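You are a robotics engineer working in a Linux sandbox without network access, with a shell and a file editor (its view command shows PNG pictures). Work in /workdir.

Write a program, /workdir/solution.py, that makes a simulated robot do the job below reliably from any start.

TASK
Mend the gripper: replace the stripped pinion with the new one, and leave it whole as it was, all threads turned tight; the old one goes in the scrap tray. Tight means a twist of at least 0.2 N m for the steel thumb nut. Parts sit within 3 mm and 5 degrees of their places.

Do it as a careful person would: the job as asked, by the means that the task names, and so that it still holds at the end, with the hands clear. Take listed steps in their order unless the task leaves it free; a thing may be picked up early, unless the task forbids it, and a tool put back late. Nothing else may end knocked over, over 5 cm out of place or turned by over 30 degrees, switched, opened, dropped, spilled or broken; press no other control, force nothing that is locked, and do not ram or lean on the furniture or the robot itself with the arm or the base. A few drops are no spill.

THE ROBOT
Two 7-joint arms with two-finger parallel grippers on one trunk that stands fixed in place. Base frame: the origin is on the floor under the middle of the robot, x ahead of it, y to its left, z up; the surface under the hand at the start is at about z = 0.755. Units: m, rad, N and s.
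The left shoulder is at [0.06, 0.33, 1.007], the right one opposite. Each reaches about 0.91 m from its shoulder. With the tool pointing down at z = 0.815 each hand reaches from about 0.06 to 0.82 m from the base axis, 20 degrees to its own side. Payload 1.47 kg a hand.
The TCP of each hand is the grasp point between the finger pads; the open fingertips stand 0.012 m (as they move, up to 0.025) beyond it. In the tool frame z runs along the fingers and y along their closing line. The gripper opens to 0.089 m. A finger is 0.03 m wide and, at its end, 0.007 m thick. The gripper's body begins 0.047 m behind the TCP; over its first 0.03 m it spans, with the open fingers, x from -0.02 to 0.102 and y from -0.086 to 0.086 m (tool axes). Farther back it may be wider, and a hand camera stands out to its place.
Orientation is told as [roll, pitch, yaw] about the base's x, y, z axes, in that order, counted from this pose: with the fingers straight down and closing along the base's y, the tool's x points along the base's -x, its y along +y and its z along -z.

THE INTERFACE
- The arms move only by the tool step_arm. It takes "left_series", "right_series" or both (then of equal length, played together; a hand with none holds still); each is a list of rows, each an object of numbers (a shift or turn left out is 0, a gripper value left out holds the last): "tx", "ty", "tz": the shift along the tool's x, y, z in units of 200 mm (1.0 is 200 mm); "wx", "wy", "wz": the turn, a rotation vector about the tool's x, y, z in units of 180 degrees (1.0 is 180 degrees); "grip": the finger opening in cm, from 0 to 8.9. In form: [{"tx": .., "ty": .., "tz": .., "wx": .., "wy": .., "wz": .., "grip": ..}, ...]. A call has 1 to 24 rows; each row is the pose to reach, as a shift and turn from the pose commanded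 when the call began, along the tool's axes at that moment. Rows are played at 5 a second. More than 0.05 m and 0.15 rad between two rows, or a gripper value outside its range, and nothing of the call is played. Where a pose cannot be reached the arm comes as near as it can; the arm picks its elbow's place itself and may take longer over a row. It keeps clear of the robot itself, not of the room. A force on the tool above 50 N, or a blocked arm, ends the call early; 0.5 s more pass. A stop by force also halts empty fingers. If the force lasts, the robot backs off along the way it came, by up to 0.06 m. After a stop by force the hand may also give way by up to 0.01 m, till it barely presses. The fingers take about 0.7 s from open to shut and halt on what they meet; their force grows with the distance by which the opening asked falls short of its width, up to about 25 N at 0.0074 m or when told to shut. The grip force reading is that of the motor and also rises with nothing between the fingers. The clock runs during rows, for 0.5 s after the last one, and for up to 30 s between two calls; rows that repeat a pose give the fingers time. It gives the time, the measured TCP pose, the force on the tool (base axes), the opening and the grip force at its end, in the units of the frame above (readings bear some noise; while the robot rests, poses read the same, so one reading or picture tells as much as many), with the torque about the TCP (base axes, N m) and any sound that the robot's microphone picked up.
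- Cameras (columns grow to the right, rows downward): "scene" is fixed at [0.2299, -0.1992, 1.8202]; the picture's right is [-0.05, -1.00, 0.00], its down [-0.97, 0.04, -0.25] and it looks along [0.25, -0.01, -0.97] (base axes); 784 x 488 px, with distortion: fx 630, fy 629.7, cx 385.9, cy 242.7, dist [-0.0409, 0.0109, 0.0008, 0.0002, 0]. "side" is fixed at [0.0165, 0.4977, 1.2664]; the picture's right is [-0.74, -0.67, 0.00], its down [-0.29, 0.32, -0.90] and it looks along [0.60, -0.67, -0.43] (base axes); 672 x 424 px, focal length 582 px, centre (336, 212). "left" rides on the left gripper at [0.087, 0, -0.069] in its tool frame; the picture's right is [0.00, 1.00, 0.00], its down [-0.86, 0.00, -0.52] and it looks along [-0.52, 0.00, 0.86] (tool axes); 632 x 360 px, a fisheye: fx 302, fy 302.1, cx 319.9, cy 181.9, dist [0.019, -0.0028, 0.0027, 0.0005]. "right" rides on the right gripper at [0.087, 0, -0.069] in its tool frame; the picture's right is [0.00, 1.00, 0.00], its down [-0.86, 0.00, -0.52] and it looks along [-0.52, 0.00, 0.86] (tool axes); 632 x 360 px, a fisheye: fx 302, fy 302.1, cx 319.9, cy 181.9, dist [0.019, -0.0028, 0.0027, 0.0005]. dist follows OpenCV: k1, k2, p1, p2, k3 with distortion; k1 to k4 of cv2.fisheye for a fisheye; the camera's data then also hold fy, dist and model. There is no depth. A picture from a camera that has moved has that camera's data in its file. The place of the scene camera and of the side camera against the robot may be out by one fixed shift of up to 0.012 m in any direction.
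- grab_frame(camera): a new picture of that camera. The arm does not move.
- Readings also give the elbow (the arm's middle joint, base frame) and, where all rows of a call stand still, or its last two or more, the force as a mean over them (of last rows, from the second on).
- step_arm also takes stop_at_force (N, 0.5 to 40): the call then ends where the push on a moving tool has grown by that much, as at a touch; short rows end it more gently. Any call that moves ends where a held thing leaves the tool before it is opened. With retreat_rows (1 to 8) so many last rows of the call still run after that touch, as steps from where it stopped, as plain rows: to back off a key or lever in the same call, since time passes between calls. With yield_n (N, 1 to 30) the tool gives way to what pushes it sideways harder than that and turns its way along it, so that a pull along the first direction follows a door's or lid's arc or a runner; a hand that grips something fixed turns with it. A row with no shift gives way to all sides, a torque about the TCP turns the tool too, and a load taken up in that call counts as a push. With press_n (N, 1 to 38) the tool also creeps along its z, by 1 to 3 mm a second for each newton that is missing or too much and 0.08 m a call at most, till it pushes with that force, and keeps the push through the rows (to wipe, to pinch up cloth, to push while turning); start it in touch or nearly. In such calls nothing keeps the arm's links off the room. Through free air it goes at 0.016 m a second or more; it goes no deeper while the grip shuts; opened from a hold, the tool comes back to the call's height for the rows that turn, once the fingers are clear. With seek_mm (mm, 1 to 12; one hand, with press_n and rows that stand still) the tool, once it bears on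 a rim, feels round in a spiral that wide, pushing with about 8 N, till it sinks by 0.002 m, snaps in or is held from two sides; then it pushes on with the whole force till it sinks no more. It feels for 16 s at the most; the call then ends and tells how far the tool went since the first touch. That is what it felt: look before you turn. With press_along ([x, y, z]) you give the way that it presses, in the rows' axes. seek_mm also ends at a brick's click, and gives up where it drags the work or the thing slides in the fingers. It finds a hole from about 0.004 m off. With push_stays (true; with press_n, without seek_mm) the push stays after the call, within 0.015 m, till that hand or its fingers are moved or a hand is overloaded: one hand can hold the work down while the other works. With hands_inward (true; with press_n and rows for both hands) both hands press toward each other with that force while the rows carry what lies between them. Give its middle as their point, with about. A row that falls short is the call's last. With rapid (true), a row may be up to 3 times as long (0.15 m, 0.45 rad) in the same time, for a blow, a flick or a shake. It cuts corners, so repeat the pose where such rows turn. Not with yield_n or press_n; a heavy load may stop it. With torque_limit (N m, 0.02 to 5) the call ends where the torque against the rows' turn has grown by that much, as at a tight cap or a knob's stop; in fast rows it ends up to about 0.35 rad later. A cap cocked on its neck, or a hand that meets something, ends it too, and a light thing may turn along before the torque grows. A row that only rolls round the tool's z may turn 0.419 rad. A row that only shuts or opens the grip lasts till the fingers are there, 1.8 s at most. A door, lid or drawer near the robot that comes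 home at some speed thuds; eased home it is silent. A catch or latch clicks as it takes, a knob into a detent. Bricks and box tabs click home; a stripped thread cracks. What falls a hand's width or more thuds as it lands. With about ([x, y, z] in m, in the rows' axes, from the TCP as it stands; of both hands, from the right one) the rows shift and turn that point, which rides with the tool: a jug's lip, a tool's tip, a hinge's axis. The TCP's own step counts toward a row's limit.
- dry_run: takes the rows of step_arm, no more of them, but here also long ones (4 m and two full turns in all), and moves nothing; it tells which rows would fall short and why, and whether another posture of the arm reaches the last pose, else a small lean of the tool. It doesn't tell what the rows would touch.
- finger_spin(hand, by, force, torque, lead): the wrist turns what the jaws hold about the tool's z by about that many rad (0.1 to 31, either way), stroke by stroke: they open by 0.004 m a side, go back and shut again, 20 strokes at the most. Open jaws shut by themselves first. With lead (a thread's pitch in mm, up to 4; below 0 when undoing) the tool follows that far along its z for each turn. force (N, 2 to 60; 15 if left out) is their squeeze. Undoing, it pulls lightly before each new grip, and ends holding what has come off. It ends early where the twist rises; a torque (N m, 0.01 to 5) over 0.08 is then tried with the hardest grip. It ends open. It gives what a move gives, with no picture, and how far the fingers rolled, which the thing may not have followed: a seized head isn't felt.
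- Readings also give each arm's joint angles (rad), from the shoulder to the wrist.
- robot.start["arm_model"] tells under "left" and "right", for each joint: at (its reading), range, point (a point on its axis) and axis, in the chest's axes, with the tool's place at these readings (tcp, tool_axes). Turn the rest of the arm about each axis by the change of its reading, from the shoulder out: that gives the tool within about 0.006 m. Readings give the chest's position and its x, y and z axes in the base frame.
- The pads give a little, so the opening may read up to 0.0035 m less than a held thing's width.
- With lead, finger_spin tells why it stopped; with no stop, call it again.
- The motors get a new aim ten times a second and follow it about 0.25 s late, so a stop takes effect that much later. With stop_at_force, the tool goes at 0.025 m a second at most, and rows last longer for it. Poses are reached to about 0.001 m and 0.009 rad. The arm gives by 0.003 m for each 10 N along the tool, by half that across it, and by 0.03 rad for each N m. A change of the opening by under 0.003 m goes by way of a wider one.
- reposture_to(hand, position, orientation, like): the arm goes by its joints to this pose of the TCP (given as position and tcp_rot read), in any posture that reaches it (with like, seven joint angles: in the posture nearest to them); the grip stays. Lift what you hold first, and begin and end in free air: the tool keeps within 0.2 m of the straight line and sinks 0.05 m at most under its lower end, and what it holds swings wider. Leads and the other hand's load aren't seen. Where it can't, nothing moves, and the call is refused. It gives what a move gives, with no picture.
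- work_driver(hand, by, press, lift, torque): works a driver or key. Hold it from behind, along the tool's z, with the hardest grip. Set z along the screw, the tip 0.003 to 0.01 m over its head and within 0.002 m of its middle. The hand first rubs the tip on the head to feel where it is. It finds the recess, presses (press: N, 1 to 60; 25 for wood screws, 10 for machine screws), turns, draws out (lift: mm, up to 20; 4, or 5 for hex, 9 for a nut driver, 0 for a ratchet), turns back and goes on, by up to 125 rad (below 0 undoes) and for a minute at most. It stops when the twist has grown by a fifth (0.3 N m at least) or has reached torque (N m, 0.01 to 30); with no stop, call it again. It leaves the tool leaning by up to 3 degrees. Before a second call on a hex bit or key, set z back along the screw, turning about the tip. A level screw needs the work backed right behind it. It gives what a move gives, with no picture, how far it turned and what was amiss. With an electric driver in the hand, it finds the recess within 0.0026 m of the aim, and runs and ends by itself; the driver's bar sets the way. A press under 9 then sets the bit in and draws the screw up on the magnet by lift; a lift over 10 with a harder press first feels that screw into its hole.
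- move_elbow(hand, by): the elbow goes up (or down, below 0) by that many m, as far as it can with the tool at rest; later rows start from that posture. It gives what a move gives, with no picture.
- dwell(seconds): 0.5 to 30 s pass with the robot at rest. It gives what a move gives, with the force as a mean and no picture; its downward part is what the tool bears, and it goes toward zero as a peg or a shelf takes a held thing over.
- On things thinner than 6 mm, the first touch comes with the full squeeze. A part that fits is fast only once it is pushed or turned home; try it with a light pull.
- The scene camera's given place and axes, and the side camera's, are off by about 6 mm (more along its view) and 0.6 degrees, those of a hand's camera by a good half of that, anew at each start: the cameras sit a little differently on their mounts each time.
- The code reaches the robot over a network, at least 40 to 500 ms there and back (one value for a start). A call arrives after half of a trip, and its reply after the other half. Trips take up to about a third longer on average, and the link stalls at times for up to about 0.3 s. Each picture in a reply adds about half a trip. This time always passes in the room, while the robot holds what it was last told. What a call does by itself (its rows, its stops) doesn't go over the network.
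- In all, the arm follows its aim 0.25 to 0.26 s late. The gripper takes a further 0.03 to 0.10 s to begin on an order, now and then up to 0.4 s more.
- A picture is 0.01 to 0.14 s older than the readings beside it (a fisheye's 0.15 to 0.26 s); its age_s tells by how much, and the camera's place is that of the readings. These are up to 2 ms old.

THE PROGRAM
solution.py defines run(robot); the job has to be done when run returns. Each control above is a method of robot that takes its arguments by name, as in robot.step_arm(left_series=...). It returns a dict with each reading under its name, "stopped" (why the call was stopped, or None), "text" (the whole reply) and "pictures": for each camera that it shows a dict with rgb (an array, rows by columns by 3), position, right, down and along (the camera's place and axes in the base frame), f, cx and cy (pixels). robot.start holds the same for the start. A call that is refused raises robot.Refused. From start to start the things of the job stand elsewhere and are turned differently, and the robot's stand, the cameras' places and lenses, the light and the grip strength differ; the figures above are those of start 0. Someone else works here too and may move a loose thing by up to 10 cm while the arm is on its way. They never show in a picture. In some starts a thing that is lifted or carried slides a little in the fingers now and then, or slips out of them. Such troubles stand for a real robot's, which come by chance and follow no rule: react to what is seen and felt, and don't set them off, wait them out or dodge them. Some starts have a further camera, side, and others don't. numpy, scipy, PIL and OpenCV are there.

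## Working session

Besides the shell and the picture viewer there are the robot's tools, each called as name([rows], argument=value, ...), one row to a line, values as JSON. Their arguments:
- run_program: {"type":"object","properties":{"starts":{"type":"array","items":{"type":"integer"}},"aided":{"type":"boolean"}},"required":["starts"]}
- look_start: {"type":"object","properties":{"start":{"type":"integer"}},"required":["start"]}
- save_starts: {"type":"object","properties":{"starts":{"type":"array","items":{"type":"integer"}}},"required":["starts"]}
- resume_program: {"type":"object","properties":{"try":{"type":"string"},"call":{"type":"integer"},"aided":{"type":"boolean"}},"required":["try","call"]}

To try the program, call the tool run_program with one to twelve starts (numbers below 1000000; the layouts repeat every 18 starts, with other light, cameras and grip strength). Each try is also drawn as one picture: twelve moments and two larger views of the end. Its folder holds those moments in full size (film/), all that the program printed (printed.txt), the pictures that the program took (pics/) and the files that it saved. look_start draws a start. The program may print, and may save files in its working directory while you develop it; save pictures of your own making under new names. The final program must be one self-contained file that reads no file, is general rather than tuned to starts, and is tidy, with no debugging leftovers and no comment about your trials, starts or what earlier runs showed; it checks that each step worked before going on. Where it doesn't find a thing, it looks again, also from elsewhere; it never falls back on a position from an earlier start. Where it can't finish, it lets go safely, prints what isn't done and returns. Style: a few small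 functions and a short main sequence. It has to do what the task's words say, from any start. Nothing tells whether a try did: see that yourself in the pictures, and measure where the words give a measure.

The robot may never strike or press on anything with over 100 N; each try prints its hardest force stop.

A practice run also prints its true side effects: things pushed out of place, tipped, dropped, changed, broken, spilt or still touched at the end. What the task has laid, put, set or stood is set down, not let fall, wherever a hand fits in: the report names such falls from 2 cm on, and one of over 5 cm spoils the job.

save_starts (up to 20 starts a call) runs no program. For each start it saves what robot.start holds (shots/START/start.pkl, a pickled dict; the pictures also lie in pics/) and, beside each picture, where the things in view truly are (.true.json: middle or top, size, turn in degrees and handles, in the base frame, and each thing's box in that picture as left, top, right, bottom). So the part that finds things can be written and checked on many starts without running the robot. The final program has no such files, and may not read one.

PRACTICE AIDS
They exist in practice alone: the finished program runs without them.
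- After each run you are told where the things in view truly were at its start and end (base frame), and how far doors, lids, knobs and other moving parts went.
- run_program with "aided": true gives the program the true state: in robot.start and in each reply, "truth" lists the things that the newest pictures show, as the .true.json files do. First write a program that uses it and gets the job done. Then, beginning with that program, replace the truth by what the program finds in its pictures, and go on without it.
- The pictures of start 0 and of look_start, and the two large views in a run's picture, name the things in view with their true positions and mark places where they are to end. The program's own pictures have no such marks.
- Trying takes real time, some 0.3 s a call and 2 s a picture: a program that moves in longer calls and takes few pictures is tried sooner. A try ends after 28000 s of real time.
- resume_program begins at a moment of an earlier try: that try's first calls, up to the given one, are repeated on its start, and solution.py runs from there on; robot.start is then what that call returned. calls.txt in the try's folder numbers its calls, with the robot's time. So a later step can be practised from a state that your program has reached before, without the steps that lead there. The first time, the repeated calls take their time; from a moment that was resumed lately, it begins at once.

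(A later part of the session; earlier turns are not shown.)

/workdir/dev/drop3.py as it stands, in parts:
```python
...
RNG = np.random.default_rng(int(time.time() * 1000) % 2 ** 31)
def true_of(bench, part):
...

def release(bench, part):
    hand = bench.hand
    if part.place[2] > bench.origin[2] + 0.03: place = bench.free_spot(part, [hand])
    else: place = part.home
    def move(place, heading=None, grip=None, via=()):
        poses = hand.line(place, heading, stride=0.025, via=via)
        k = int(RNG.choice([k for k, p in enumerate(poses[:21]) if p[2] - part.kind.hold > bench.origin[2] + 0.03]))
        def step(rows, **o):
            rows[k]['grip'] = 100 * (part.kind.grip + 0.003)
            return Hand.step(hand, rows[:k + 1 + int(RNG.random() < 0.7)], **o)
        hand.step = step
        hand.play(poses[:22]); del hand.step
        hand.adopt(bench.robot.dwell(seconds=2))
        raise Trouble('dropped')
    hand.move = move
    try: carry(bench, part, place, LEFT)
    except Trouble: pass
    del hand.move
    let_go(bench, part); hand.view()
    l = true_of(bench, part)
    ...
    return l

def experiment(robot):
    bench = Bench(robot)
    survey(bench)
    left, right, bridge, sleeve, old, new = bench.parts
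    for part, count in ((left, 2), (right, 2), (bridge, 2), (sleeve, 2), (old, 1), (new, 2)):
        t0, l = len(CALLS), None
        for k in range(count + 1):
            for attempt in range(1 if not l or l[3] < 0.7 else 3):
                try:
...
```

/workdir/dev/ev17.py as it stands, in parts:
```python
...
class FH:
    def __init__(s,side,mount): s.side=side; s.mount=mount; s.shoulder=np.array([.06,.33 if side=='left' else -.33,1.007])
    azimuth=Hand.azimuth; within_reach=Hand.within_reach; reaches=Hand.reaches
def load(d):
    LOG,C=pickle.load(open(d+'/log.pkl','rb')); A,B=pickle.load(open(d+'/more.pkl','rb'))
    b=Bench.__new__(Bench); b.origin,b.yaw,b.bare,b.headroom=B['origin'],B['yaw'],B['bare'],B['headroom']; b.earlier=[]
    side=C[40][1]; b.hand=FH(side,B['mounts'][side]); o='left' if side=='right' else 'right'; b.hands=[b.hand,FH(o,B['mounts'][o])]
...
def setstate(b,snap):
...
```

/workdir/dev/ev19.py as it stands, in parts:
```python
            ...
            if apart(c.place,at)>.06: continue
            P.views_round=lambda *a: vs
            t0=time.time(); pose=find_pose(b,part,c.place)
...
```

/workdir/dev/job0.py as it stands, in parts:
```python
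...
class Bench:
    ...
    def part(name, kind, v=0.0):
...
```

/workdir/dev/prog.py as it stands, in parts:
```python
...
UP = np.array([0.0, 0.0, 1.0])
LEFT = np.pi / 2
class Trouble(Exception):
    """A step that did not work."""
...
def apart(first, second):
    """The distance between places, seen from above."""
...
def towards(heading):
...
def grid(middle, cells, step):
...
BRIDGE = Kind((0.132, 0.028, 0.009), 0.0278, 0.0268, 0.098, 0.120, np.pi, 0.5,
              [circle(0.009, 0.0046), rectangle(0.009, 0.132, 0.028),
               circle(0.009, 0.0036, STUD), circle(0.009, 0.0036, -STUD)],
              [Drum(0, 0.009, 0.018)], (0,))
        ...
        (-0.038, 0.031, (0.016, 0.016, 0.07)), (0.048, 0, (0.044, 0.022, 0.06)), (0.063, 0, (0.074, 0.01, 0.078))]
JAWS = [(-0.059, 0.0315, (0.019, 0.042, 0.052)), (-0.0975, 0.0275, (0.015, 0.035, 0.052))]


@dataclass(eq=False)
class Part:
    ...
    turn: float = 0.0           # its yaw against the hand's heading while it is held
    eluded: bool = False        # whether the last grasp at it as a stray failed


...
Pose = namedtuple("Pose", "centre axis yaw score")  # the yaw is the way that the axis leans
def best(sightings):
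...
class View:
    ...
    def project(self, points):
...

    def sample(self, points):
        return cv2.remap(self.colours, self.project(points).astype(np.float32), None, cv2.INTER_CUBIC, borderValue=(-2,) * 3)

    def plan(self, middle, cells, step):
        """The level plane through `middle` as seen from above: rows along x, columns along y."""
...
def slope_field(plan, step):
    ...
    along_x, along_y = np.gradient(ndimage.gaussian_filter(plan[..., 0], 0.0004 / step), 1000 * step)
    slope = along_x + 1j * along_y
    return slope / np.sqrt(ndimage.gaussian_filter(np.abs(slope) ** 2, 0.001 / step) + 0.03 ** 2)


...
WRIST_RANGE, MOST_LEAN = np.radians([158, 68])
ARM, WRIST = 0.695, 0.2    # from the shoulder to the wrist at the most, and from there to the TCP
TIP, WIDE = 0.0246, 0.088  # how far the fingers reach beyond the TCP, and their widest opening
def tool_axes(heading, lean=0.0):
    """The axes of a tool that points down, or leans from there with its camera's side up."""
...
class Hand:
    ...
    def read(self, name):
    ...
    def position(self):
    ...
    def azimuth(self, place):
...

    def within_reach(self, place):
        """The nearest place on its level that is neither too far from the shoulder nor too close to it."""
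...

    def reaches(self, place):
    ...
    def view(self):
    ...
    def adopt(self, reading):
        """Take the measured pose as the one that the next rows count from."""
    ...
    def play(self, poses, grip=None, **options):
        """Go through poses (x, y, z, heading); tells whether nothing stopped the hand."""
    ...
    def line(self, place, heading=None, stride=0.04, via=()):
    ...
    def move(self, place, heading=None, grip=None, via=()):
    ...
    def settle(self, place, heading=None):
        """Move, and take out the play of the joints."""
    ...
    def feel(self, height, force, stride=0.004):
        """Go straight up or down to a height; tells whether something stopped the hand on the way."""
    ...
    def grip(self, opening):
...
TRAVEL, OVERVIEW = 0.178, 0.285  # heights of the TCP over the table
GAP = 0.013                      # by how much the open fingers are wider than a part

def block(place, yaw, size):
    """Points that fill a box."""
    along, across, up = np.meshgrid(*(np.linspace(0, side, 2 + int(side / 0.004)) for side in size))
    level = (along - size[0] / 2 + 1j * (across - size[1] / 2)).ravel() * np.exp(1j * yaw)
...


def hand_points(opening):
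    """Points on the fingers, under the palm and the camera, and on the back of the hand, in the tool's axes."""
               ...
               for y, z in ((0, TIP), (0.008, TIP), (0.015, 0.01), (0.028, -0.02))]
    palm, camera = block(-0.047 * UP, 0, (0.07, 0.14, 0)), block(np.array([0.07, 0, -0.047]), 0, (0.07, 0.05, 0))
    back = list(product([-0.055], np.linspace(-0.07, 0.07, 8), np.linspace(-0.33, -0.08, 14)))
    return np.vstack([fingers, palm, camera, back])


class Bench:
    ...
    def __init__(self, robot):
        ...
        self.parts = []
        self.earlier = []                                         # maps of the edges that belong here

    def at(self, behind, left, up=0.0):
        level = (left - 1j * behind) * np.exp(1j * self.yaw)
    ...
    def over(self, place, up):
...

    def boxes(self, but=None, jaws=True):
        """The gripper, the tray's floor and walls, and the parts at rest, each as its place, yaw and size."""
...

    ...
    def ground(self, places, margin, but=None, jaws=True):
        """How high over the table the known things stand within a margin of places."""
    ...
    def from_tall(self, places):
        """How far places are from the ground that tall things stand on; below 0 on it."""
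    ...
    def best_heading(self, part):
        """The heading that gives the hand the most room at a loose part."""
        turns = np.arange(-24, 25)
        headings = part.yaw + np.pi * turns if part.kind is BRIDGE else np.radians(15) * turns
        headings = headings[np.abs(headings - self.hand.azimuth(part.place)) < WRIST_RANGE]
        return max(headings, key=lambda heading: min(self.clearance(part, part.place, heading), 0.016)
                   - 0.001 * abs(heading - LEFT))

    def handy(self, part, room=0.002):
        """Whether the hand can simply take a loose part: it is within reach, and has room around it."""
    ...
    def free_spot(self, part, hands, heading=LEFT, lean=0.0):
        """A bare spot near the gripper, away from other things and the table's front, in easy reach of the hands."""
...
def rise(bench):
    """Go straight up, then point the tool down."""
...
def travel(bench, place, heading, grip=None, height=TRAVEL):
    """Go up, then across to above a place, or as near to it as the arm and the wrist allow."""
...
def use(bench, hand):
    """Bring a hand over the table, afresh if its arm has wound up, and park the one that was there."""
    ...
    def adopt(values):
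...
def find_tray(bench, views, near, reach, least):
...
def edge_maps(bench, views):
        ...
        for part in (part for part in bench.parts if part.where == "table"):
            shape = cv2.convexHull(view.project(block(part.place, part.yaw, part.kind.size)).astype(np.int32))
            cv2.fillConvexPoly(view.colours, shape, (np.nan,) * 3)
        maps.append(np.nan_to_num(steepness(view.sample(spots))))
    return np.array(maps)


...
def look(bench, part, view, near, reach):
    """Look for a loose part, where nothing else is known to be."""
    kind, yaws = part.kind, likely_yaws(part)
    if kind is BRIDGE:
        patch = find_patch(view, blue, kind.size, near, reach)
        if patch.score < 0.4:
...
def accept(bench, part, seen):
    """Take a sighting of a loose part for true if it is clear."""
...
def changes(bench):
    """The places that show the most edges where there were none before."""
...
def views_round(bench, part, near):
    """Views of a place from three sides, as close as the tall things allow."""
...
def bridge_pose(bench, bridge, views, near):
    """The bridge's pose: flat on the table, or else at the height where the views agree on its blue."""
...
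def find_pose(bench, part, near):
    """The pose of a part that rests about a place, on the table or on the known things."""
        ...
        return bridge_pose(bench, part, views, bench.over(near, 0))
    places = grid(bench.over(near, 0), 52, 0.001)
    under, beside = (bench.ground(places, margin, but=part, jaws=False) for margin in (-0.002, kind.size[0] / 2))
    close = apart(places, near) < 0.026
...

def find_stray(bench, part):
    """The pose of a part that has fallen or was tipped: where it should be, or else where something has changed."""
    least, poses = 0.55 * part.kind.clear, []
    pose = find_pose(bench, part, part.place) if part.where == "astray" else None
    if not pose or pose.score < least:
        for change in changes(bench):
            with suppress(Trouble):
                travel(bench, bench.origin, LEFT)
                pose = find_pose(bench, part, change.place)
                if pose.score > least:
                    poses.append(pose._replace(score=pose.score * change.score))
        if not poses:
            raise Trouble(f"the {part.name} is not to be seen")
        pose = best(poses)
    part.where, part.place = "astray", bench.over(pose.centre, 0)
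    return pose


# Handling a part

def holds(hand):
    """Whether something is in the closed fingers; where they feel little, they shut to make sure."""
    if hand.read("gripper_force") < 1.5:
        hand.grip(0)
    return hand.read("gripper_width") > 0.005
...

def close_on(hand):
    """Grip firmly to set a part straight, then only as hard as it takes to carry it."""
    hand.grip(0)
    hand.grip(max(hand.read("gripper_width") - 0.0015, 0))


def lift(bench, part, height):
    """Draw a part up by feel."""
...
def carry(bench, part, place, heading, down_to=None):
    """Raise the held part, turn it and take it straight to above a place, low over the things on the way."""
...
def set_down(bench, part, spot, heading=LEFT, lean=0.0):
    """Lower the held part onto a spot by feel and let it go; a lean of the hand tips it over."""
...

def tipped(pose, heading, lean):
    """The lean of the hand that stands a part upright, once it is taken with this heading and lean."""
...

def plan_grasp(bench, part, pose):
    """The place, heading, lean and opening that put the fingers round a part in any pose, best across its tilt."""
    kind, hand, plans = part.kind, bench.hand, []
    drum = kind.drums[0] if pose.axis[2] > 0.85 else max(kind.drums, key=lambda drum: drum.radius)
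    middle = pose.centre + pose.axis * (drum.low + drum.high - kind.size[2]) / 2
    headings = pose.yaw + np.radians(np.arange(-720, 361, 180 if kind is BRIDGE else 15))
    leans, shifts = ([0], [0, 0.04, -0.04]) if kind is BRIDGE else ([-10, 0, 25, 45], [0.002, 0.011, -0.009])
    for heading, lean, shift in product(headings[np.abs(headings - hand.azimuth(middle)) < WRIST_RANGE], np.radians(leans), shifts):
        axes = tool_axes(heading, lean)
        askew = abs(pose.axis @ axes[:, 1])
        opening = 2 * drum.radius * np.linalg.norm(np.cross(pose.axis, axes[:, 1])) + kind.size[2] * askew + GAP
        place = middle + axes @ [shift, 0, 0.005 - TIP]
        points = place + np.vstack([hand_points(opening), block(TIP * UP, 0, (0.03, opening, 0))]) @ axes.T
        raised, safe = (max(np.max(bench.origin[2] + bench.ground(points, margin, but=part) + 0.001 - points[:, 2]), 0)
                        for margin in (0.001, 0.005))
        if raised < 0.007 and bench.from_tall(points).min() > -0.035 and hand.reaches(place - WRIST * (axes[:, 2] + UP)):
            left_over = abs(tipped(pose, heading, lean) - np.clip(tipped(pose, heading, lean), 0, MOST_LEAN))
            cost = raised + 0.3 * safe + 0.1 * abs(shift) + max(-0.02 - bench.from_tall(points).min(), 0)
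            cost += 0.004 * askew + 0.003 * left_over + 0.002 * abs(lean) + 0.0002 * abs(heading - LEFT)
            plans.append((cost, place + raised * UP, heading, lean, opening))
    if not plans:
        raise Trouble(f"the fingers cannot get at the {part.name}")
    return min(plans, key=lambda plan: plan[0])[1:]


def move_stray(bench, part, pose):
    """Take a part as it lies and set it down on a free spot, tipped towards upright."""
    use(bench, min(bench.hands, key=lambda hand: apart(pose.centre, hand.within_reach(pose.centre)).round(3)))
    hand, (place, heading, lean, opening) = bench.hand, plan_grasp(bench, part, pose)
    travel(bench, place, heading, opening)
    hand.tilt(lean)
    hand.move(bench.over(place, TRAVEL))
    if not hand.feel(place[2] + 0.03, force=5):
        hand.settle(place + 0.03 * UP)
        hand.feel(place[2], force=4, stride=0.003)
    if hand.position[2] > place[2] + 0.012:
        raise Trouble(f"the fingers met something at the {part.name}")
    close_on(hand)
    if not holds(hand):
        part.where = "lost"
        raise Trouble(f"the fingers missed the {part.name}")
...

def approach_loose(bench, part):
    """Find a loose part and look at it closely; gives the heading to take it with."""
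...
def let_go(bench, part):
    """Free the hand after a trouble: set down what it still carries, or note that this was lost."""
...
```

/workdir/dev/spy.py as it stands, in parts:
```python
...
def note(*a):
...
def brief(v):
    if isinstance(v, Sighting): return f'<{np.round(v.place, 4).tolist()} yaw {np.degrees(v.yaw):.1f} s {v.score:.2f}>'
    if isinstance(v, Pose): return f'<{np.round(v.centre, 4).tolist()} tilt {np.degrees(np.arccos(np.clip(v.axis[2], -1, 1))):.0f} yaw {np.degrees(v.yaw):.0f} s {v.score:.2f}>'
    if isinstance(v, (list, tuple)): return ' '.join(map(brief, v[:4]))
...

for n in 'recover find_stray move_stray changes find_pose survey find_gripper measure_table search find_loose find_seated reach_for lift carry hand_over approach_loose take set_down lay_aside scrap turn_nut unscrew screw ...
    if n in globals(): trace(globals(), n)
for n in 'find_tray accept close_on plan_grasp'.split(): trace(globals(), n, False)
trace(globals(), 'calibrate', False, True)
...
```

```bash
cd /workdir && cat > dev/ev20.py <<'E'
import sys; sys.path.insert(0,'/workdir/dev')
from ev17 import *
def why(b,part,pose):
    kind,hand=part.kind,b.hand
    drum = kind.drums[0] if pose.axis[2] > 0.85 else max(kind.drums, key=lambda drum: drum.radius)
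    middle = pose.centre + pose.axis * (drum.low + drum.high - kind.size[2]) / 2
    headings = pose.yaw + np.radians(np.arange(-720, 361, 15)); R=[]
    for heading, lean, shift in product(headings[np.abs(headings - hand.azimuth(middle)) < WRIST_RANGE], np.radians([-10,0,25,45]), [0.002, 0.011, -0.009]):
        axes = tool_axes(heading, lean); askew = abs(pose.axis @ axes[:, 1])
        opening = 2 * drum.radius * np.linalg.norm(np.cross(pose.axis, axes[:, 1])) + kind.size[2] * askew + GAP
        place = middle + axes @ [shift, 0, 0.005 - TIP]
        loc=np.vstack([hand_points(opening), block(TIP * UP, 0, (0.03, opening, 0))]); points = place + loc @ axes.T
        pen=b.origin[2] + b.ground(points, .001, but=part) + 0.001 - points[:, 2]
        R.append((round(pen.max(),4),round(np.degrees(heading)),round(np.degrees(lean)),shift,np.round(loc[pen.argmax()],3).tolist(),np.round(points[pen.argmax()]-b.origin,3).tolist(),round(b.from_tall(points).min(),3),hand.reaches(place - WRIST * (axes[:, 2] + UP))))
    for r in sorted(R)[:7]: print('   ',r)
for run,name,rel,tilt,yaw in (('033_start9','left nut',(-.059,-.076,.013),90,162+90),('033_start2','left nut',(-.078,-.003,.013),90,130),('033_start1','new pinion',(-.091,.007,.012),180,0),('033_start23','sleeve',(.106,.028,.0065),0,0)):
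    LOG,C,B,b=load('/workdir/runs/'+run); S=[s for s in B['snaps'] if s[0]=='changes' and s[4]==name]; setstate(b,S[-1]); part=next(p for p in b.parts if p.name==name)
    t,y=np.radians([tilt,yaw]); print(run,b.origin,b.hand.side,[(p.name,p.where,np.round(p.place-b.origin,3).tolist()) for p in b.parts if p.where=='table'])
    why(b,part,Pose(b.origin+rel,np.array([np.sin(t)*np.cos(y),np.sin(t)*np.sin(y),np.cos(t)]),y,1))
E
OMP_NUM_THREADS=1 python dev/ev20.py
```

```text
033_start9 [ 0.57033141 -0.01982818  0.755     ] right [('new pinion', 'table', [-0.1, -0.087, 0.0])]
    (np.float64(-0.0056), 12, 45, 0.011, [-0.015, -0.019, 0.025], [-0.063, -0.06, 0.007], np.float64(0.07), np.True_)
    (np.float64(-0.0029), 42, 45, 0.011, [-0.008, 0.013, 0.025], [-0.046, -0.084, 0.012], np.float64(0.064), np.True_)
    (np.float64(0.0007), 12, 45, 0.002, [-0.015, -0.019, 0.025], [-0.069, -0.061, 0.0], np.float64(0.076), np.True_)
    (np.float64(0.0007), 27, 45, 0.002, [-0.015, -0.021, 0.025], [-0.074, -0.063, 0.0], np.float64(0.076), np.True_)
    (np.float64(0.0007), 42, 45, 0.002, [-0.015, -0.021, 0.025], [-0.078, -0.066, 0.0], np.float64(0.067), np.True_)
    (np.float64(0.004), 177, -10, 0.002, [0.015, 0.045, -0.02], [-0.081, -0.033, 0.049], np.float64(0.066), np.True_)
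    (np.float64(0.0085), 12, 45, -0.009, [-0.015, -0.019, 0.025], [-0.077, -0.063, -0.008], np.float64(0.082), np.True_)
033_start2 [ 0.62021774 -0.01954635  0.7551    ] right [('new pinion', 'table', [-0.113, -0.224, 0.0])]
    (np.float64(0.0304), 100, 0, 0.002, [-0.015, -0.036, 0.01], [-0.113, -0.02, 0.023], np.float64(0.085), np.True_)
    (np.float64(0.0315), -80, 45, 0.002, [0.015, 0.021, 0.025], [-0.098, -0.02, 0.021], np.float64(0.131), np.True_)
    (np.float64(0.0328), -80, 45, 0.011, [-0.015, -0.049, -0.02], [-0.037, 0.038, 0.038], np.float64(0.126), np.True_)
    (np.float64(0.0358), 85, -10, 0.002, [0.035, 0.062, -0.047], [-0.013, 0.041, 0.072], np.float64(0.093), np.True_)
    (np.float64(0.036), -65, 45, 0.011, [-0.015, -0.036, 0.01], [-0.051, 0.023, 0.017], np.float64(0.127), np.True_)
    (np.float64(0.036), 40, 45, 0.011, [-0.015, 0.028, 0.01], [-0.069, -0.029, 0.017], np.float64(0.101), np.True_)
    (np.float64(0.036), 55, 45, 0.011, [-0.015, 0.032, 0.01], [-0.059, -0.027, 0.017], np.float64(0.095), np.True_)
033_start1 [ 0.57042106 -0.07063961  0.7549    ] right [('right nut', 'table', [-0.092, -0.124, 0.0]), ('bridge', 'table', [-0.148, -0.188, 0.0]), ('sleeve', 'table', [-0.084, -0.172, 0.0]), ('stripped pinion', 'table', [-0.024, 0.146, 0.004])]
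    (np.float64(0.0024), -90, 0, 0.011, [-0.015, -0.053, -0.02], [-0.038, 0.011, 0.059], np.float64(0.115), np.True_)
    (np.float64(0.0024), 90, 0, -0.009, [-0.015, 0.052, -0.02], [-0.038, -0.017, 0.059], np.float64(0.103), np.True_)
    (np.float64(0.004), 90, -10, -0.009, [0.015, 0.052, -0.02], [-0.038, 0.02, 0.057], np.float64(0.115), np.True_)
    (np.float64(0.0175), -90, -10, 0.011, [0.015, -0.052, -0.02], [-0.038, -0.025, 0.053], np.float64(0.107), np.True_)
    (np.float64(0.0178), -90, 25, 0.011, [-0.015, -0.053, -0.02], [-0.038, 0.027, 0.053], np.float64(0.136), np.True_)
    (np.float64(0.0263), 90, 25, -0.009, [-0.015, 0.053, -0.02], [-0.038, -0.031, 0.045], np.float64(0.077), np.True_)
    (np.float64(0.0268), -120, 45, 0.011, [-0.015, -0.052, -0.02], [-0.03, 0.007, 0.044], np.float64(0.133), np.True_)
033_start23 [0.42017266 0.23059975 0.755     ] left [('left nut', 'table', [0.084, 0.144, 0.0]), ('right nut', 'table', [0.152, 0.12, 0.0]), ('bridge', 'table', [0.076, 0.308, 0.0]), ('new pinion', 'table', [0.092, 0.008, 0.0])]
    (np.float64(0.0231), -120, 25, 0.011, [-0.011, -0.004, 0.025], [0.108, 0.025, 0.002], np.float64(0.003), np.True_)
    (np.float64(0.0234), 30, -10, 0.011, [-0.011, 0.0, 0.025], [0.105, 0.027, 0.002], np.float64(0.036), np.True_)
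    (np.float64(0.0234), 45, -10, 0.011, [-0.011, 0.0, 0.025], [0.105, 0.027, 0.002], np.float64(0.051), np.True_)
    (np.float64(0.0234), 60, -10, 0.011, [-0.011, 0.0, 0.025], [0.105, 0.027, 0.002], np.float64(0.063), np.True_)
    (np.float64(0.0234), 75, -10, 0.011, [-0.011, -0.004, 0.025], [0.102, 0.028, 0.002], np.float64(0.073), np.True_)
    (np.float64(0.0235), -165, 0, -0.009, [0.015, -0.015, 0.025], [0.104, 0.012, 0.001], np.float64(0.046), np.True_)
    (np.float64(0.0235), -150, 0, -0.009, [0.015, -0.015, 0.025], [0.108, 0.012, 0.001], np.float64(0.046), np.True_)
```

```bash
cd /workdir && python - <<'E'
s=open('dev/prog.py').read()
def rep(a,b,n=1):
    global s
    assert s.count(a)==n,(a,s.count(a)); s=s.replace(a,b)
rep('''JAWS = [(-0.059, 0.0315, (0.019, 0.042, 0.052)), (-0.0975, 0.0275, (0.015, 0.035, 0.052))]
''','''JAWS = [(-0.059, 0.0315, (0.019, 0.042, 0.052)), (-0.0975, 0.0275, (0.015, 0.035, 0.052))]
UNDER_JAWS = 0.03
''')
rep('''    def sample(self, points):''','''    def blank(self, points):
        """Leave out of the picture what the hull of these points covers."""
        cv2.fillConvexPoly(self.colours, cv2.convexHull(self.project(points).astype(np.int32)), (np.nan,) * 3)

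    def sample(self, points):''')
rep('''            shape = cv2.convexHull(view.project(block(part.place, part.yaw, part.kind.size)).astype(np.int32))
            cv2.fillConvexPoly(view.colours, shape, (np.nan,) * 3)
''','''            view.blank(block(part.place, part.yaw, part.kind.size))
''')
rep('''    slope = along_x + 1j * along_y
''','''    slope = np.nan_to_num(along_x + 1j * along_y)
''')
rep('''    places = grid(bench.over(near, 0), 52, 0.001)
''','''    for view, (behind, left, (width, length, top)), side in product(views, JAWS, (1, -1)):
        view.blank(block(bench.at(behind, side * left, UNDER_JAWS), bench.yaw, (width, length, top - UNDER_JAWS)))
    places = grid(bench.over(near, 0), 52, 0.001)
''')
open('dev/prog.py','w').write(s)
E
sed -i "s/P.views_round=lambda \*a: vs/P.views_round=lambda *a: vs/" dev/ev19.py; OMP_NUM_THREADS=1 python dev/ev19.py
```

```text
034_start119 300 right nut [-0.072  0.018  0.007] [([-2.0, -4.0], 0.37), ([62.0, 124.0], 0.2)]
     [ 17. -16.   5.] tilt 65 s 0.26 least 0.41 None 3s
     [ 68. 129.  10.] tilt 90 s 0.52 least 0.41 None 6s
033_start1 888 new pinion [-0.091  0.007  0.012] [([9.0, -7.0], 0.66)]
     [ 0. -1. -0.] tilt 180 s 0.39 least 0.26 ([-0.091, -0.003, 0.041], [90.0, 0.0]) 12s
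     [ 0. -1. -0.] tilt 180 s 0.32 least 0.26 None 12s
     [ 1. -1. -0.] tilt 180 s 0.33 least 0.26 None 16s
033_start4 648 stripped pinion [-0.096  0.009  0.012] [([8.0, -7.0], 0.66)]
     [-1. -0.  0.] tilt 0 s 0.27 least 0.26 ([-0.096, -0.0, 0.037], [96.0, 0.0]) 13s
033_start2 109 left nut [-0.078 -0.003  0.013] [([-2.0, -1.0], 0.65)]
     [0. 0. 0.] tilt 90 s 0.52 least 0.41 None 3s
031_start12 201 left nut [-0.069 -0.038  0.007] [([1.0, 16.0], 0.53)]
033_start9 76 left nut [-0.059 -0.076  0.013] [([-85.0, -46.0], 0.75), ([-3.0, 0.0], 0.49)]
     [-84. -61.  -0.] tilt 90 s 0.25 least 0.41 ([-0.139, -0.135, 0.032], [30.0, 0.0]) 4s
     [ 1.  0. -0.] tilt 90 s 0.45 least 0.41 None 10s
033_start23 668 sleeve [0.106 0.028 0.006] [([0.0, 14.0], 0.27)]
     [0. 1. 0.] tilt 0 s 1.02 least 0.41 None 4s
033_start1 774 stripped pinion [-0.131  0.002  0.012] [([-5.0, -2.0], 0.79)]
     [ 0. -1. -0.] tilt 0 s 0.52 least 0.26 ([-0.14, -0.001, 0.037], [9.0, 0.0]) 10s
031_start0 532 sleeve [-0.104 -0.001  0.006] [([2.0, -1.0], 0.61)]
     [1. 0. 0.] tilt 0 s 1.06 least 0.41 ([-0.103, 0.001, 0.026], [90.0, 0.0]) 2s
031_start11 280 right nut [-0.526  0.937 -0.748] [([448.0, -1007.0], 0.59)]
     [  452. -1008.   755.] tilt 0 s 1.11 least 0.41 ([-0.082, -0.083, 0.028], [-120.0, -10.0]) 5s
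```

```bash
cd /workdir && python - <<'E'
s=open('dev/prog.py').read()
def rep(a,b,n=1):
    global s
    assert s.count(a)==n,(a,s.count(a)); s=s.replace(a,b)
def between(a,b,new):
    global s
    i=s.index(a); j=s.index(b,i); s=s[:i]+new+s[j:]
rep('''    eluded: bool = False        # whether the last grasp at it as a stray failed
''','')
rep('''        self.earlier = []                                         # maps of the edges that belong here
''','''        self.earlier = []                                         # maps of the edges that belong here
        self.reached = []                                         # where the fingers have gone for a stray part
''')
rep('''    def boxes(self, but=None, jaws=True):''','''    def tries(self, place):
        return sum(apart(place, earlier) < 0.015 for earlier in self.reached)

    def boxes(self, but=None, jaws=True):''')
rep('''    if kind is BRIDGE:
        return bridge_pose(''','''    find_tray(bench, views, bench.tray.place, 0.03, 0.7)
    if kind is BRIDGE:
        return bridge_pose(''')
between('def find_stray(','# Handling a part','''def find_stray(bench, part):
    """The pose of a part that has fallen or was tipped: where it should be, or else where something has changed.

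    The pose has no axis where something shows, but too little of it to tell how it lies.
    """
    least, poses = 0.55 * part.kind.clear, []
    pose = find_pose(bench, part, part.place) if part.where == "astray" else None
    if not pose or pose.score < least:
        for change in changes(bench):
            with suppress(Trouble):
                travel(bench, bench.origin, LEFT)
                pose = find_pose(bench, part, change.place)
                if pose.score < least:
                    height = bench.ground(change.place, 0, but=part, jaws=False) + part.kind.size[2] / 2
                    pose = Pose(change.place + height * UP, None, 0.0, 0.5 * least)
                poses.append(pose._replace(score=pose.score * change.score ** 2 * 0.7 ** bench.tries(pose.centre)))
        if not poses:
            raise Trouble(f"the {part.name} is not to be seen")
        pose = best(poses)
    part.where, part.place = "astray", bench.over(pose.centre, 0)
    return pose


''')
between('def plan_grasp(','def approach_loose(','''def plan_grasp(bench, part, pose):
    """The place, heading, lean and opening that put the fingers round a part in any pose, best across its tilt."""
    kind, hand, plans = part.kind, bench.hand, []
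    drum = kind.drums[0] if pose.axis[2] > 0.85 else max(kind.drums, key=lambda drum: drum.radius)
    middle = pose.centre + pose.axis * (drum.low + drum.high - kind.size[2]) / 2
    if kind is BRIDGE:
        headings, leans, shifts, deeper = hand.headings(middle, pose.yaw, 2), [0], [0, 0.04, -0.04], 0.015
    else:
        headings = np.r_[hand.headings(middle, pose.yaw, 24), hand.headings(middle, bench.yaw, 4)]
        leans, shifts, deeper = np.radians([-10, 0, 25, 45]), [0.002, 0.011, -0.009], 0
    for heading, lean, shift, gap in product(headings, leans, shifts, (GAP, GAP / 2)):
        axes = tool_axes(heading, lean)
        askew = abs(pose.axis @ axes[:, 1])
        opening = 2 * drum.radius * np.linalg.norm(np.cross(pose.axis, axes[:, 1])) + kind.size[2] * askew + gap
        place = middle + axes @ [shift, 0, 0.005 - TIP]
        points = place + np.vstack([hand_points(opening), block(TIP * UP, 0, (0.03, opening, 0))]) @ axes.T
        raised, safe = (np.max(bench.origin[2] + bench.ground(points, margin, but=part) + 0.001 - points[:, 2])
                        for margin in (0.001, 0.005))
        aside = bench.from_tall(points).min()
        if raised < 0.007 and aside > -0.035 and hand.reaches(place - WRIST * (axes[:, 2] + UP)):
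            left_over = abs(tipped(pose, heading, lean) - np.clip(tipped(pose, heading, lean), 0, MOST_LEAN))
            cost = max(raised, 0) + 0.3 * max(safe, 0) + 0.1 * abs(shift) + max(-0.02 - aside, 0) - gap
            cost += 0.004 * askew + 0.003 * left_over + 0.002 * abs(lean) + 0.0002 * abs(heading - LEFT)
            plans.append((cost, (place + max(raised, -deeper) * UP, heading, lean, opening)))
    return cheapest(plans)


def move_stray(bench, part, pose, place, heading, lean, opening):
    """Take a part as it lies and set it down on a free spot, tipped towards upright."""
    hand = bench.hand
    travel(bench, place, heading, opening)
    hand.tilt(lean)
    hand.move(bench.over(place, TRAVEL))
    if not hand.feel(place[2] + 0.03, force=5):
        hand.settle(place + 0.03 * UP)
        hand.feel(place[2], force=4, stride=0.003)
    if hand.position[2] > pose.centre[2] + TIP + 0.01:
        raise Trouble(f"the fingers met something at the {part.name}")
    close_on(hand, firmly=part.kind is BRIDGE)
    if not holds(hand):
        part.where = "lost"
        raise Trouble(f"the fingers missed the {part.name}")
    lift(bench, part, hand.position[2] + 0.02)
    part.where, part.offset, part.turn = "hand", (TIP + 0.6 * part.kind.size[0]) * UP, 0.0
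    heading, lean = -hand.sign * LEFT, np.clip(tipped(pose, heading, lean), 0, MOST_LEAN)
    set_down(bench, part, bench.free_spot(part, {hand, bench.hands[0]}, heading, lean), heading, lean)


def plan_drag(bench, part, pose):
    """The place and heading at which shut fingers bear on a cramped part, and the shift that draws it into the open."""
    hand, plans = bench.hand, []
    body, top = block(pose.centre, pose.yaw, (*part.kind.size[:2], 0)), pose.centre + (part.kind.size[2] / 2 + TIP) * UP
    for way in bench.yaw + np.radians(np.arange(0, 360, 30)):
        path = np.outer(np.linspace(0, 0.07, 8), towards(way))[:, None]
        gain = np.minimum(bench.room(body + path, but=part).min(axis=1), 0.03)
        for heading, shift in product(hand.headings(top, bench.yaw, 8), np.linspace(-0.016, 0.016, 9)):
            place = top + shift * towards(heading)
            points = place + path + hand_points(0) @ tool_axes(heading).T
            if gain[0] < 0.015 and gain[-1] > gain[0] and hand.reaches(place + path[-1, 0]):
                room = min(bench.room(points, but=part).min(), bench.from_tall(points).min() + 0.035)
                if room > 0.0015:
                    plans.append((abs(shift) - min(room, 0.003) - 0.3 * gain.mean(), (place, heading, path[-1, 0])))
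    return cheapest(plans)


def drag(bench, part, pose, place, heading, shift):
    """Press on a part with the shut fingers and draw it along."""
    hand = bench.hand
    travel(bench, place, heading, grip=0)
    hand.feel(place[2] + 0.035, force=5)
    hand.settle(place + 0.035 * UP)
    part.where = "lost"
    if not hand.feel(pose.centre[2] + TIP - 0.002, force=2, stride=0.002) or hand.position[2] > place[2] + 0.02:
        raise Trouble(f"the fingers do not bear on the {part.name}")
    hand.play(hand.line(hand.aim) * 2 + hand.line(hand.aim + shift, stride=0.0045), press_n=7, stop_at_force=15)
    part.where, part.place = "astray", part.place + shift
    hand.move(hand.aim + 0.01 * UP)
    rise(bench)


def recover(bench, part):
    """Move and tip a part until it stands upright, free and within reach."""
    for room in (0.03, *repeat(0.002, 5)):
        use(bench, bench.hands[0])
        pose = find_stray(bench, part)
        if pose.axis is not None and pose.axis[2] > 0.99:
            view = next(views_round(bench, part, part.place))
            if accept(bench, part, look(bench, part, view, part.place, 0.012)) and bench.handy(part, room):
                part.where = "table"
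                return
        use(bench, min(bench.hands, key=lambda hand: apart(pose.centre, hand.within_reach(pose.centre)).round(3)))
        grasp, pull = pose.axis is not None and plan_grasp(bench, part, pose), plan_drag(bench, part, pose)
        bench.reached.append(pose.centre)
        if grasp and (not pull or bench.tries(pose.centre) % 2):
            move_stray(bench, part, pose, *grasp)
        elif pull:
            drag(bench, part, pose, *pull)
        else:
            raise Trouble(f"the fingers cannot get at the {part.name}")
    raise Trouble(f"the {part.name} does not stay upright")


''')
rep('''def close_on(hand):
    """Grip firmly to set a part straight, then only as hard as it takes to carry it."""
    hand.grip(0)
    hand.grip(max(hand.read("gripper_width") - 0.0015, 0))
''','''def close_on(hand, firmly=False):
    """Grip firmly to set a part straight, then only as hard as it takes to carry it."""
    hand.grip(0)
    if not firmly:
        hand.grip(max(hand.read("gripper_width") - 0.0015, 0))
''')
rep('''def tipped(pose, heading, lean):''','''def cheapest(plans):
    return min(plans, key=lambda plan: plan[0])[1] if plans else None


def tipped(pose, heading, lean):''')
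rep('''    def within_reach(self, place):''','''    def headings(self, place, yaw, count):
        """The headings that the wrist allows at a place, in so many steps to the turn from a yaw."""
        headings = yaw + 2 * np.pi / count * np.arange(-2 * count, 2 * count)
        return headings[np.abs(headings - self.azimuth(place)) < WRIST_RANGE]

    def within_reach(self, place):''')
rep('''        turns = np.arange(-24, 25)
        headings = part.yaw + np.pi * turns if part.kind is BRIDGE else np.radians(15) * turns
        headings = headings[np.abs(headings - self.hand.azimuth(part.place)) < WRIST_RANGE]
''','''        headings = self.hand.headings(part.place, *((part.yaw, 2) if part.kind is BRIDGE else (0, 24)))
''')
open('dev/prog.py','w').write(s)
E
grep -n "part.yaw" dev/prog.py | head -30
sed -i 's/azimuth=Hand.azimuth;/azimuth=Hand.azimuth; headings=Hand.headings;/; s/b.earlier=\[\]$/b.earlier=[]; b.reached=[]/' dev/ev17.py
cat > dev/ev21.py <<'E'
"""offline: coverage of grasp and drag round the fixture"""
import sys; sys.path.insert(0,'/workdir/dev')
from ev17 import *
import time
LOG,C,B,b=load('/workdir/runs/'+sys.argv[1]); setstate(b,B['snaps'][0])
for p in b.parts: p.where='gone' if p.name in ('new pinion','left nut') else p.where
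part=b.parts[int(sys.argv[2])]; part.where='astray'; h=part.kind.size[2]/2
t0=time.time()
for u in np.arange(-.06,-.125,-.02):
    row=''
    for v in np.arange(.0,.07,.006):
        pl=b.at(u,v); pose=Pose(pl+h*UP,UP,0,1)
        g,d=plan_grasp(b,part,pose),plan_drag(b,part,pose)
        row+=f" {'G' if g else '-'}"+(f"{np.degrees(np.arctan2(d[2][1],d[2][0])):4.0f}/{1000*apart(d[0],pl):<2.0f}" if d else '   -   ')
    print(f'{u:6.2f}',row,flush=True)
print(time.time()-t0)
E
OMP_NUM_THREADS=1 timeout 570 python dev/ev21.py 034_start119 0
```

```text
544:        headings = self.hand.headings(part.place, *((part.yaw, 2) if part.kind is BRIDGE else (0, 24)))
551:                and self.room(block(part.place, part.yaw, part.kind.size), but=part).min() > room)
707:            view.blank(block(part.place, part.yaw, part.kind.size))
738:    return part.yaw + np.radians(np.arange(-6, 7, 2)) if part.kind is BRIDGE else [0.0]
748:        near, reach, yaws = patch.place, 0.012, yaws + wrap(patch.yaw - part.yaw, np.pi)
759:        part.place, part.yaw = bench.over(seen.place, TRAY_FLOOR * bench.in_tray(seen.place)), seen.yaw
785:    view, part.yaw = bench.hand.view(), bench.yaw
791:        part.where, part.place, part.yaw = "seat", part.home + height * (height > 0.004) * UP, seen.yaw
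928:    part.where, part.place, part.yaw = "astray", spot, heading
1071:    seen = find_edges(hand.view(), kind.edges[:2], part.place, 0.005, [part.yaw])
1073:    part.turn = part.yaw - hand.heading
 -0.06  --180/12 -   -    -   -    -   -    -   -    -   -    -   -    -   -    -   -    - 150/16 G 150/4  G 150/4 
 -0.08  --180/0  -   -    -   -    -   -    -   -    -   -    -   -    -   -    - 120/16 G 120/8  G 150/0  G 150/0 
 -0.10  G-180/0  G-180/4  G-180/12 --180/16 -   -    -   -    - 120/16 - 120/12 G 120/4  G 150/0  G 150/0  G 150/0 
```

```bash
cd /workdir && python - <<'E'
s=open('dev/prog.py').read()
def rep(a,b,n=1):
    global s
    assert s.count(a)==n,(a,s.count(a)); s=s.replace(a,b)
rep('''def block(place, yaw, size):
    """Points that fill a box."""
    along, across, up = np.meshgrid(*(np.linspace(0, side, 2 + int(side / 0.004)) for side in size))''','''def block(place, yaw, size, step=0.004):
    """Points that fill a box."""
    along, across, up = np.meshgrid(*(np.linspace(0, side, 2 + int(side / step)) for side in size))''')
rep('''    palm, camera = block(-0.047 * UP, 0, (0.07, 0.14, 0)), block(np.array([0.07, 0, -0.047]), 0, (0.07, 0.05, 0))
    back = list(product([-0.055], np.linspace(-0.07, 0.07, 8), np.linspace(-0.33, -0.08, 14)))
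''','''    palm = block([0.005, 0, -0.047], 0, (0.06, 0.106 + 0.75 * opening, 0), 0.008)
    camera = block([0.07, 0, -0.047], 0, (0.07, 0.05, 0), 0.008)
    back = block([-0.055, 0, -0.33], 0, (0, 0.11, 0.25), 0.02)
''')
open('dev/prog.py','w').write(s)
E
OMP_NUM_THREADS=1 timeout 570 python dev/ev21.py 034_start119 0
```

```text
 -0.06  --180/12 -   -    -   -    -   -    -   -    -   -    -   -    -   -    -   -    -   -    G 150/4  G 150/4 
 -0.08  --180/0  --180/4  --180/12 --180/16 -   -    -   -    -   -    - 120/16 - 120/12 G 120/4  G 150/0  G 150/0 
 -0.10  G-180/0  G-180/4  G-180/12 --180/16 -   -    -   -    - 120/16 - 120/12 G 120/4  G 150/0  G 150/0  G 150/0 
 -0.12  G-180/0  G-180/0  G-180/8  G-180/12 G-180/12 G-180/12 G-180/12 G-180/8  G 120/0  G 120/0  G 120/0  G   -   
202.3496253490448
```

```bash
cd /workdir && sed -i 's/np.linspace(-0.016, 0.016, 9)/np.linspace(-0.016, 0.016, 17)/' dev/prog.py && sed -i "s/for n in 'recover find_stray move_stray changes/for n in 'recover find_stray move_stray drag changes/; s/'find_tray accept close_on plan_grasp'/'find_tray accept close_on plan_grasp plan_drag'/; s/tilt {np.degrees(np.arccos(np.clip(v.axis\[2\], -1, 1))):.0f}/tilt {-1 if v.axis is None else np.degrees(np.arccos(np.clip(v.axis[2], -1, 1))):.0f}/" dev/spy.py && python - <<'E'
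s=open('/workdir/dev/drop3.py').read()
i=s.index('def release('); j=s.index('def experiment(')
s=s[:i]+'''def release(bench, part):
    hand = bench.hand
    if part.kind is BRIDGE:
        t = bench.tray.place
        place = bench.at(RNG.uniform(-0.1, -0.05), RNG.uniform(-0.09, 0.09)) if RNG.random() < 0.4 else bench.over(t + np.r_[RNG.uniform(-0.06, 0.06), RNG.uniform(-0.09, 0), 0], 0)
        heading = LEFT + RNG.uniform(-0.4, 0.4)
    else:
        place, heading = bench.at(RNG.uniform(-0.1, -0.065), RNG.uniform(-0.022, 0.022)), LEFT
    carry(bench, part, hand.within_reach(place), heading)
    hand.grip(part.kind.grip + 0.004)
    hand.adopt(bench.robot.dwell(seconds=2))
    let_go(bench, part); hand.view()
    l = true_of(bench, part)
    note('RESULT', part.name, l and np.round(np.array(l[1:4]) - bench.origin, 3).tolist(), l and l[4:])
    return l

'''+s[j:]
s=s.replace("((left, 2), (right, 2), (bridge, 2), (sleeve, 2), (old, 1), (new, 2))","((left, 2), (right, 1), (bridge, 2), (sleeve, 1), (old, 1), (new, 1))")
s=s.replace("1 if not l or l[3] < 0.7 else 3","4 if l and l[3] > 0.7 else 3 if not k else 1")
open('/workdir/dev/drop4.py','w').write(s)
E
cat dev/prog.py dev/spy.py dev/drop4.py > solution.py && python -c "import ast;ast.parse(open('solution.py').read())"; python -m pyflakes dev/prog.py 2>&1 | head
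```

```text
python3.13: No module named pyflakes
```

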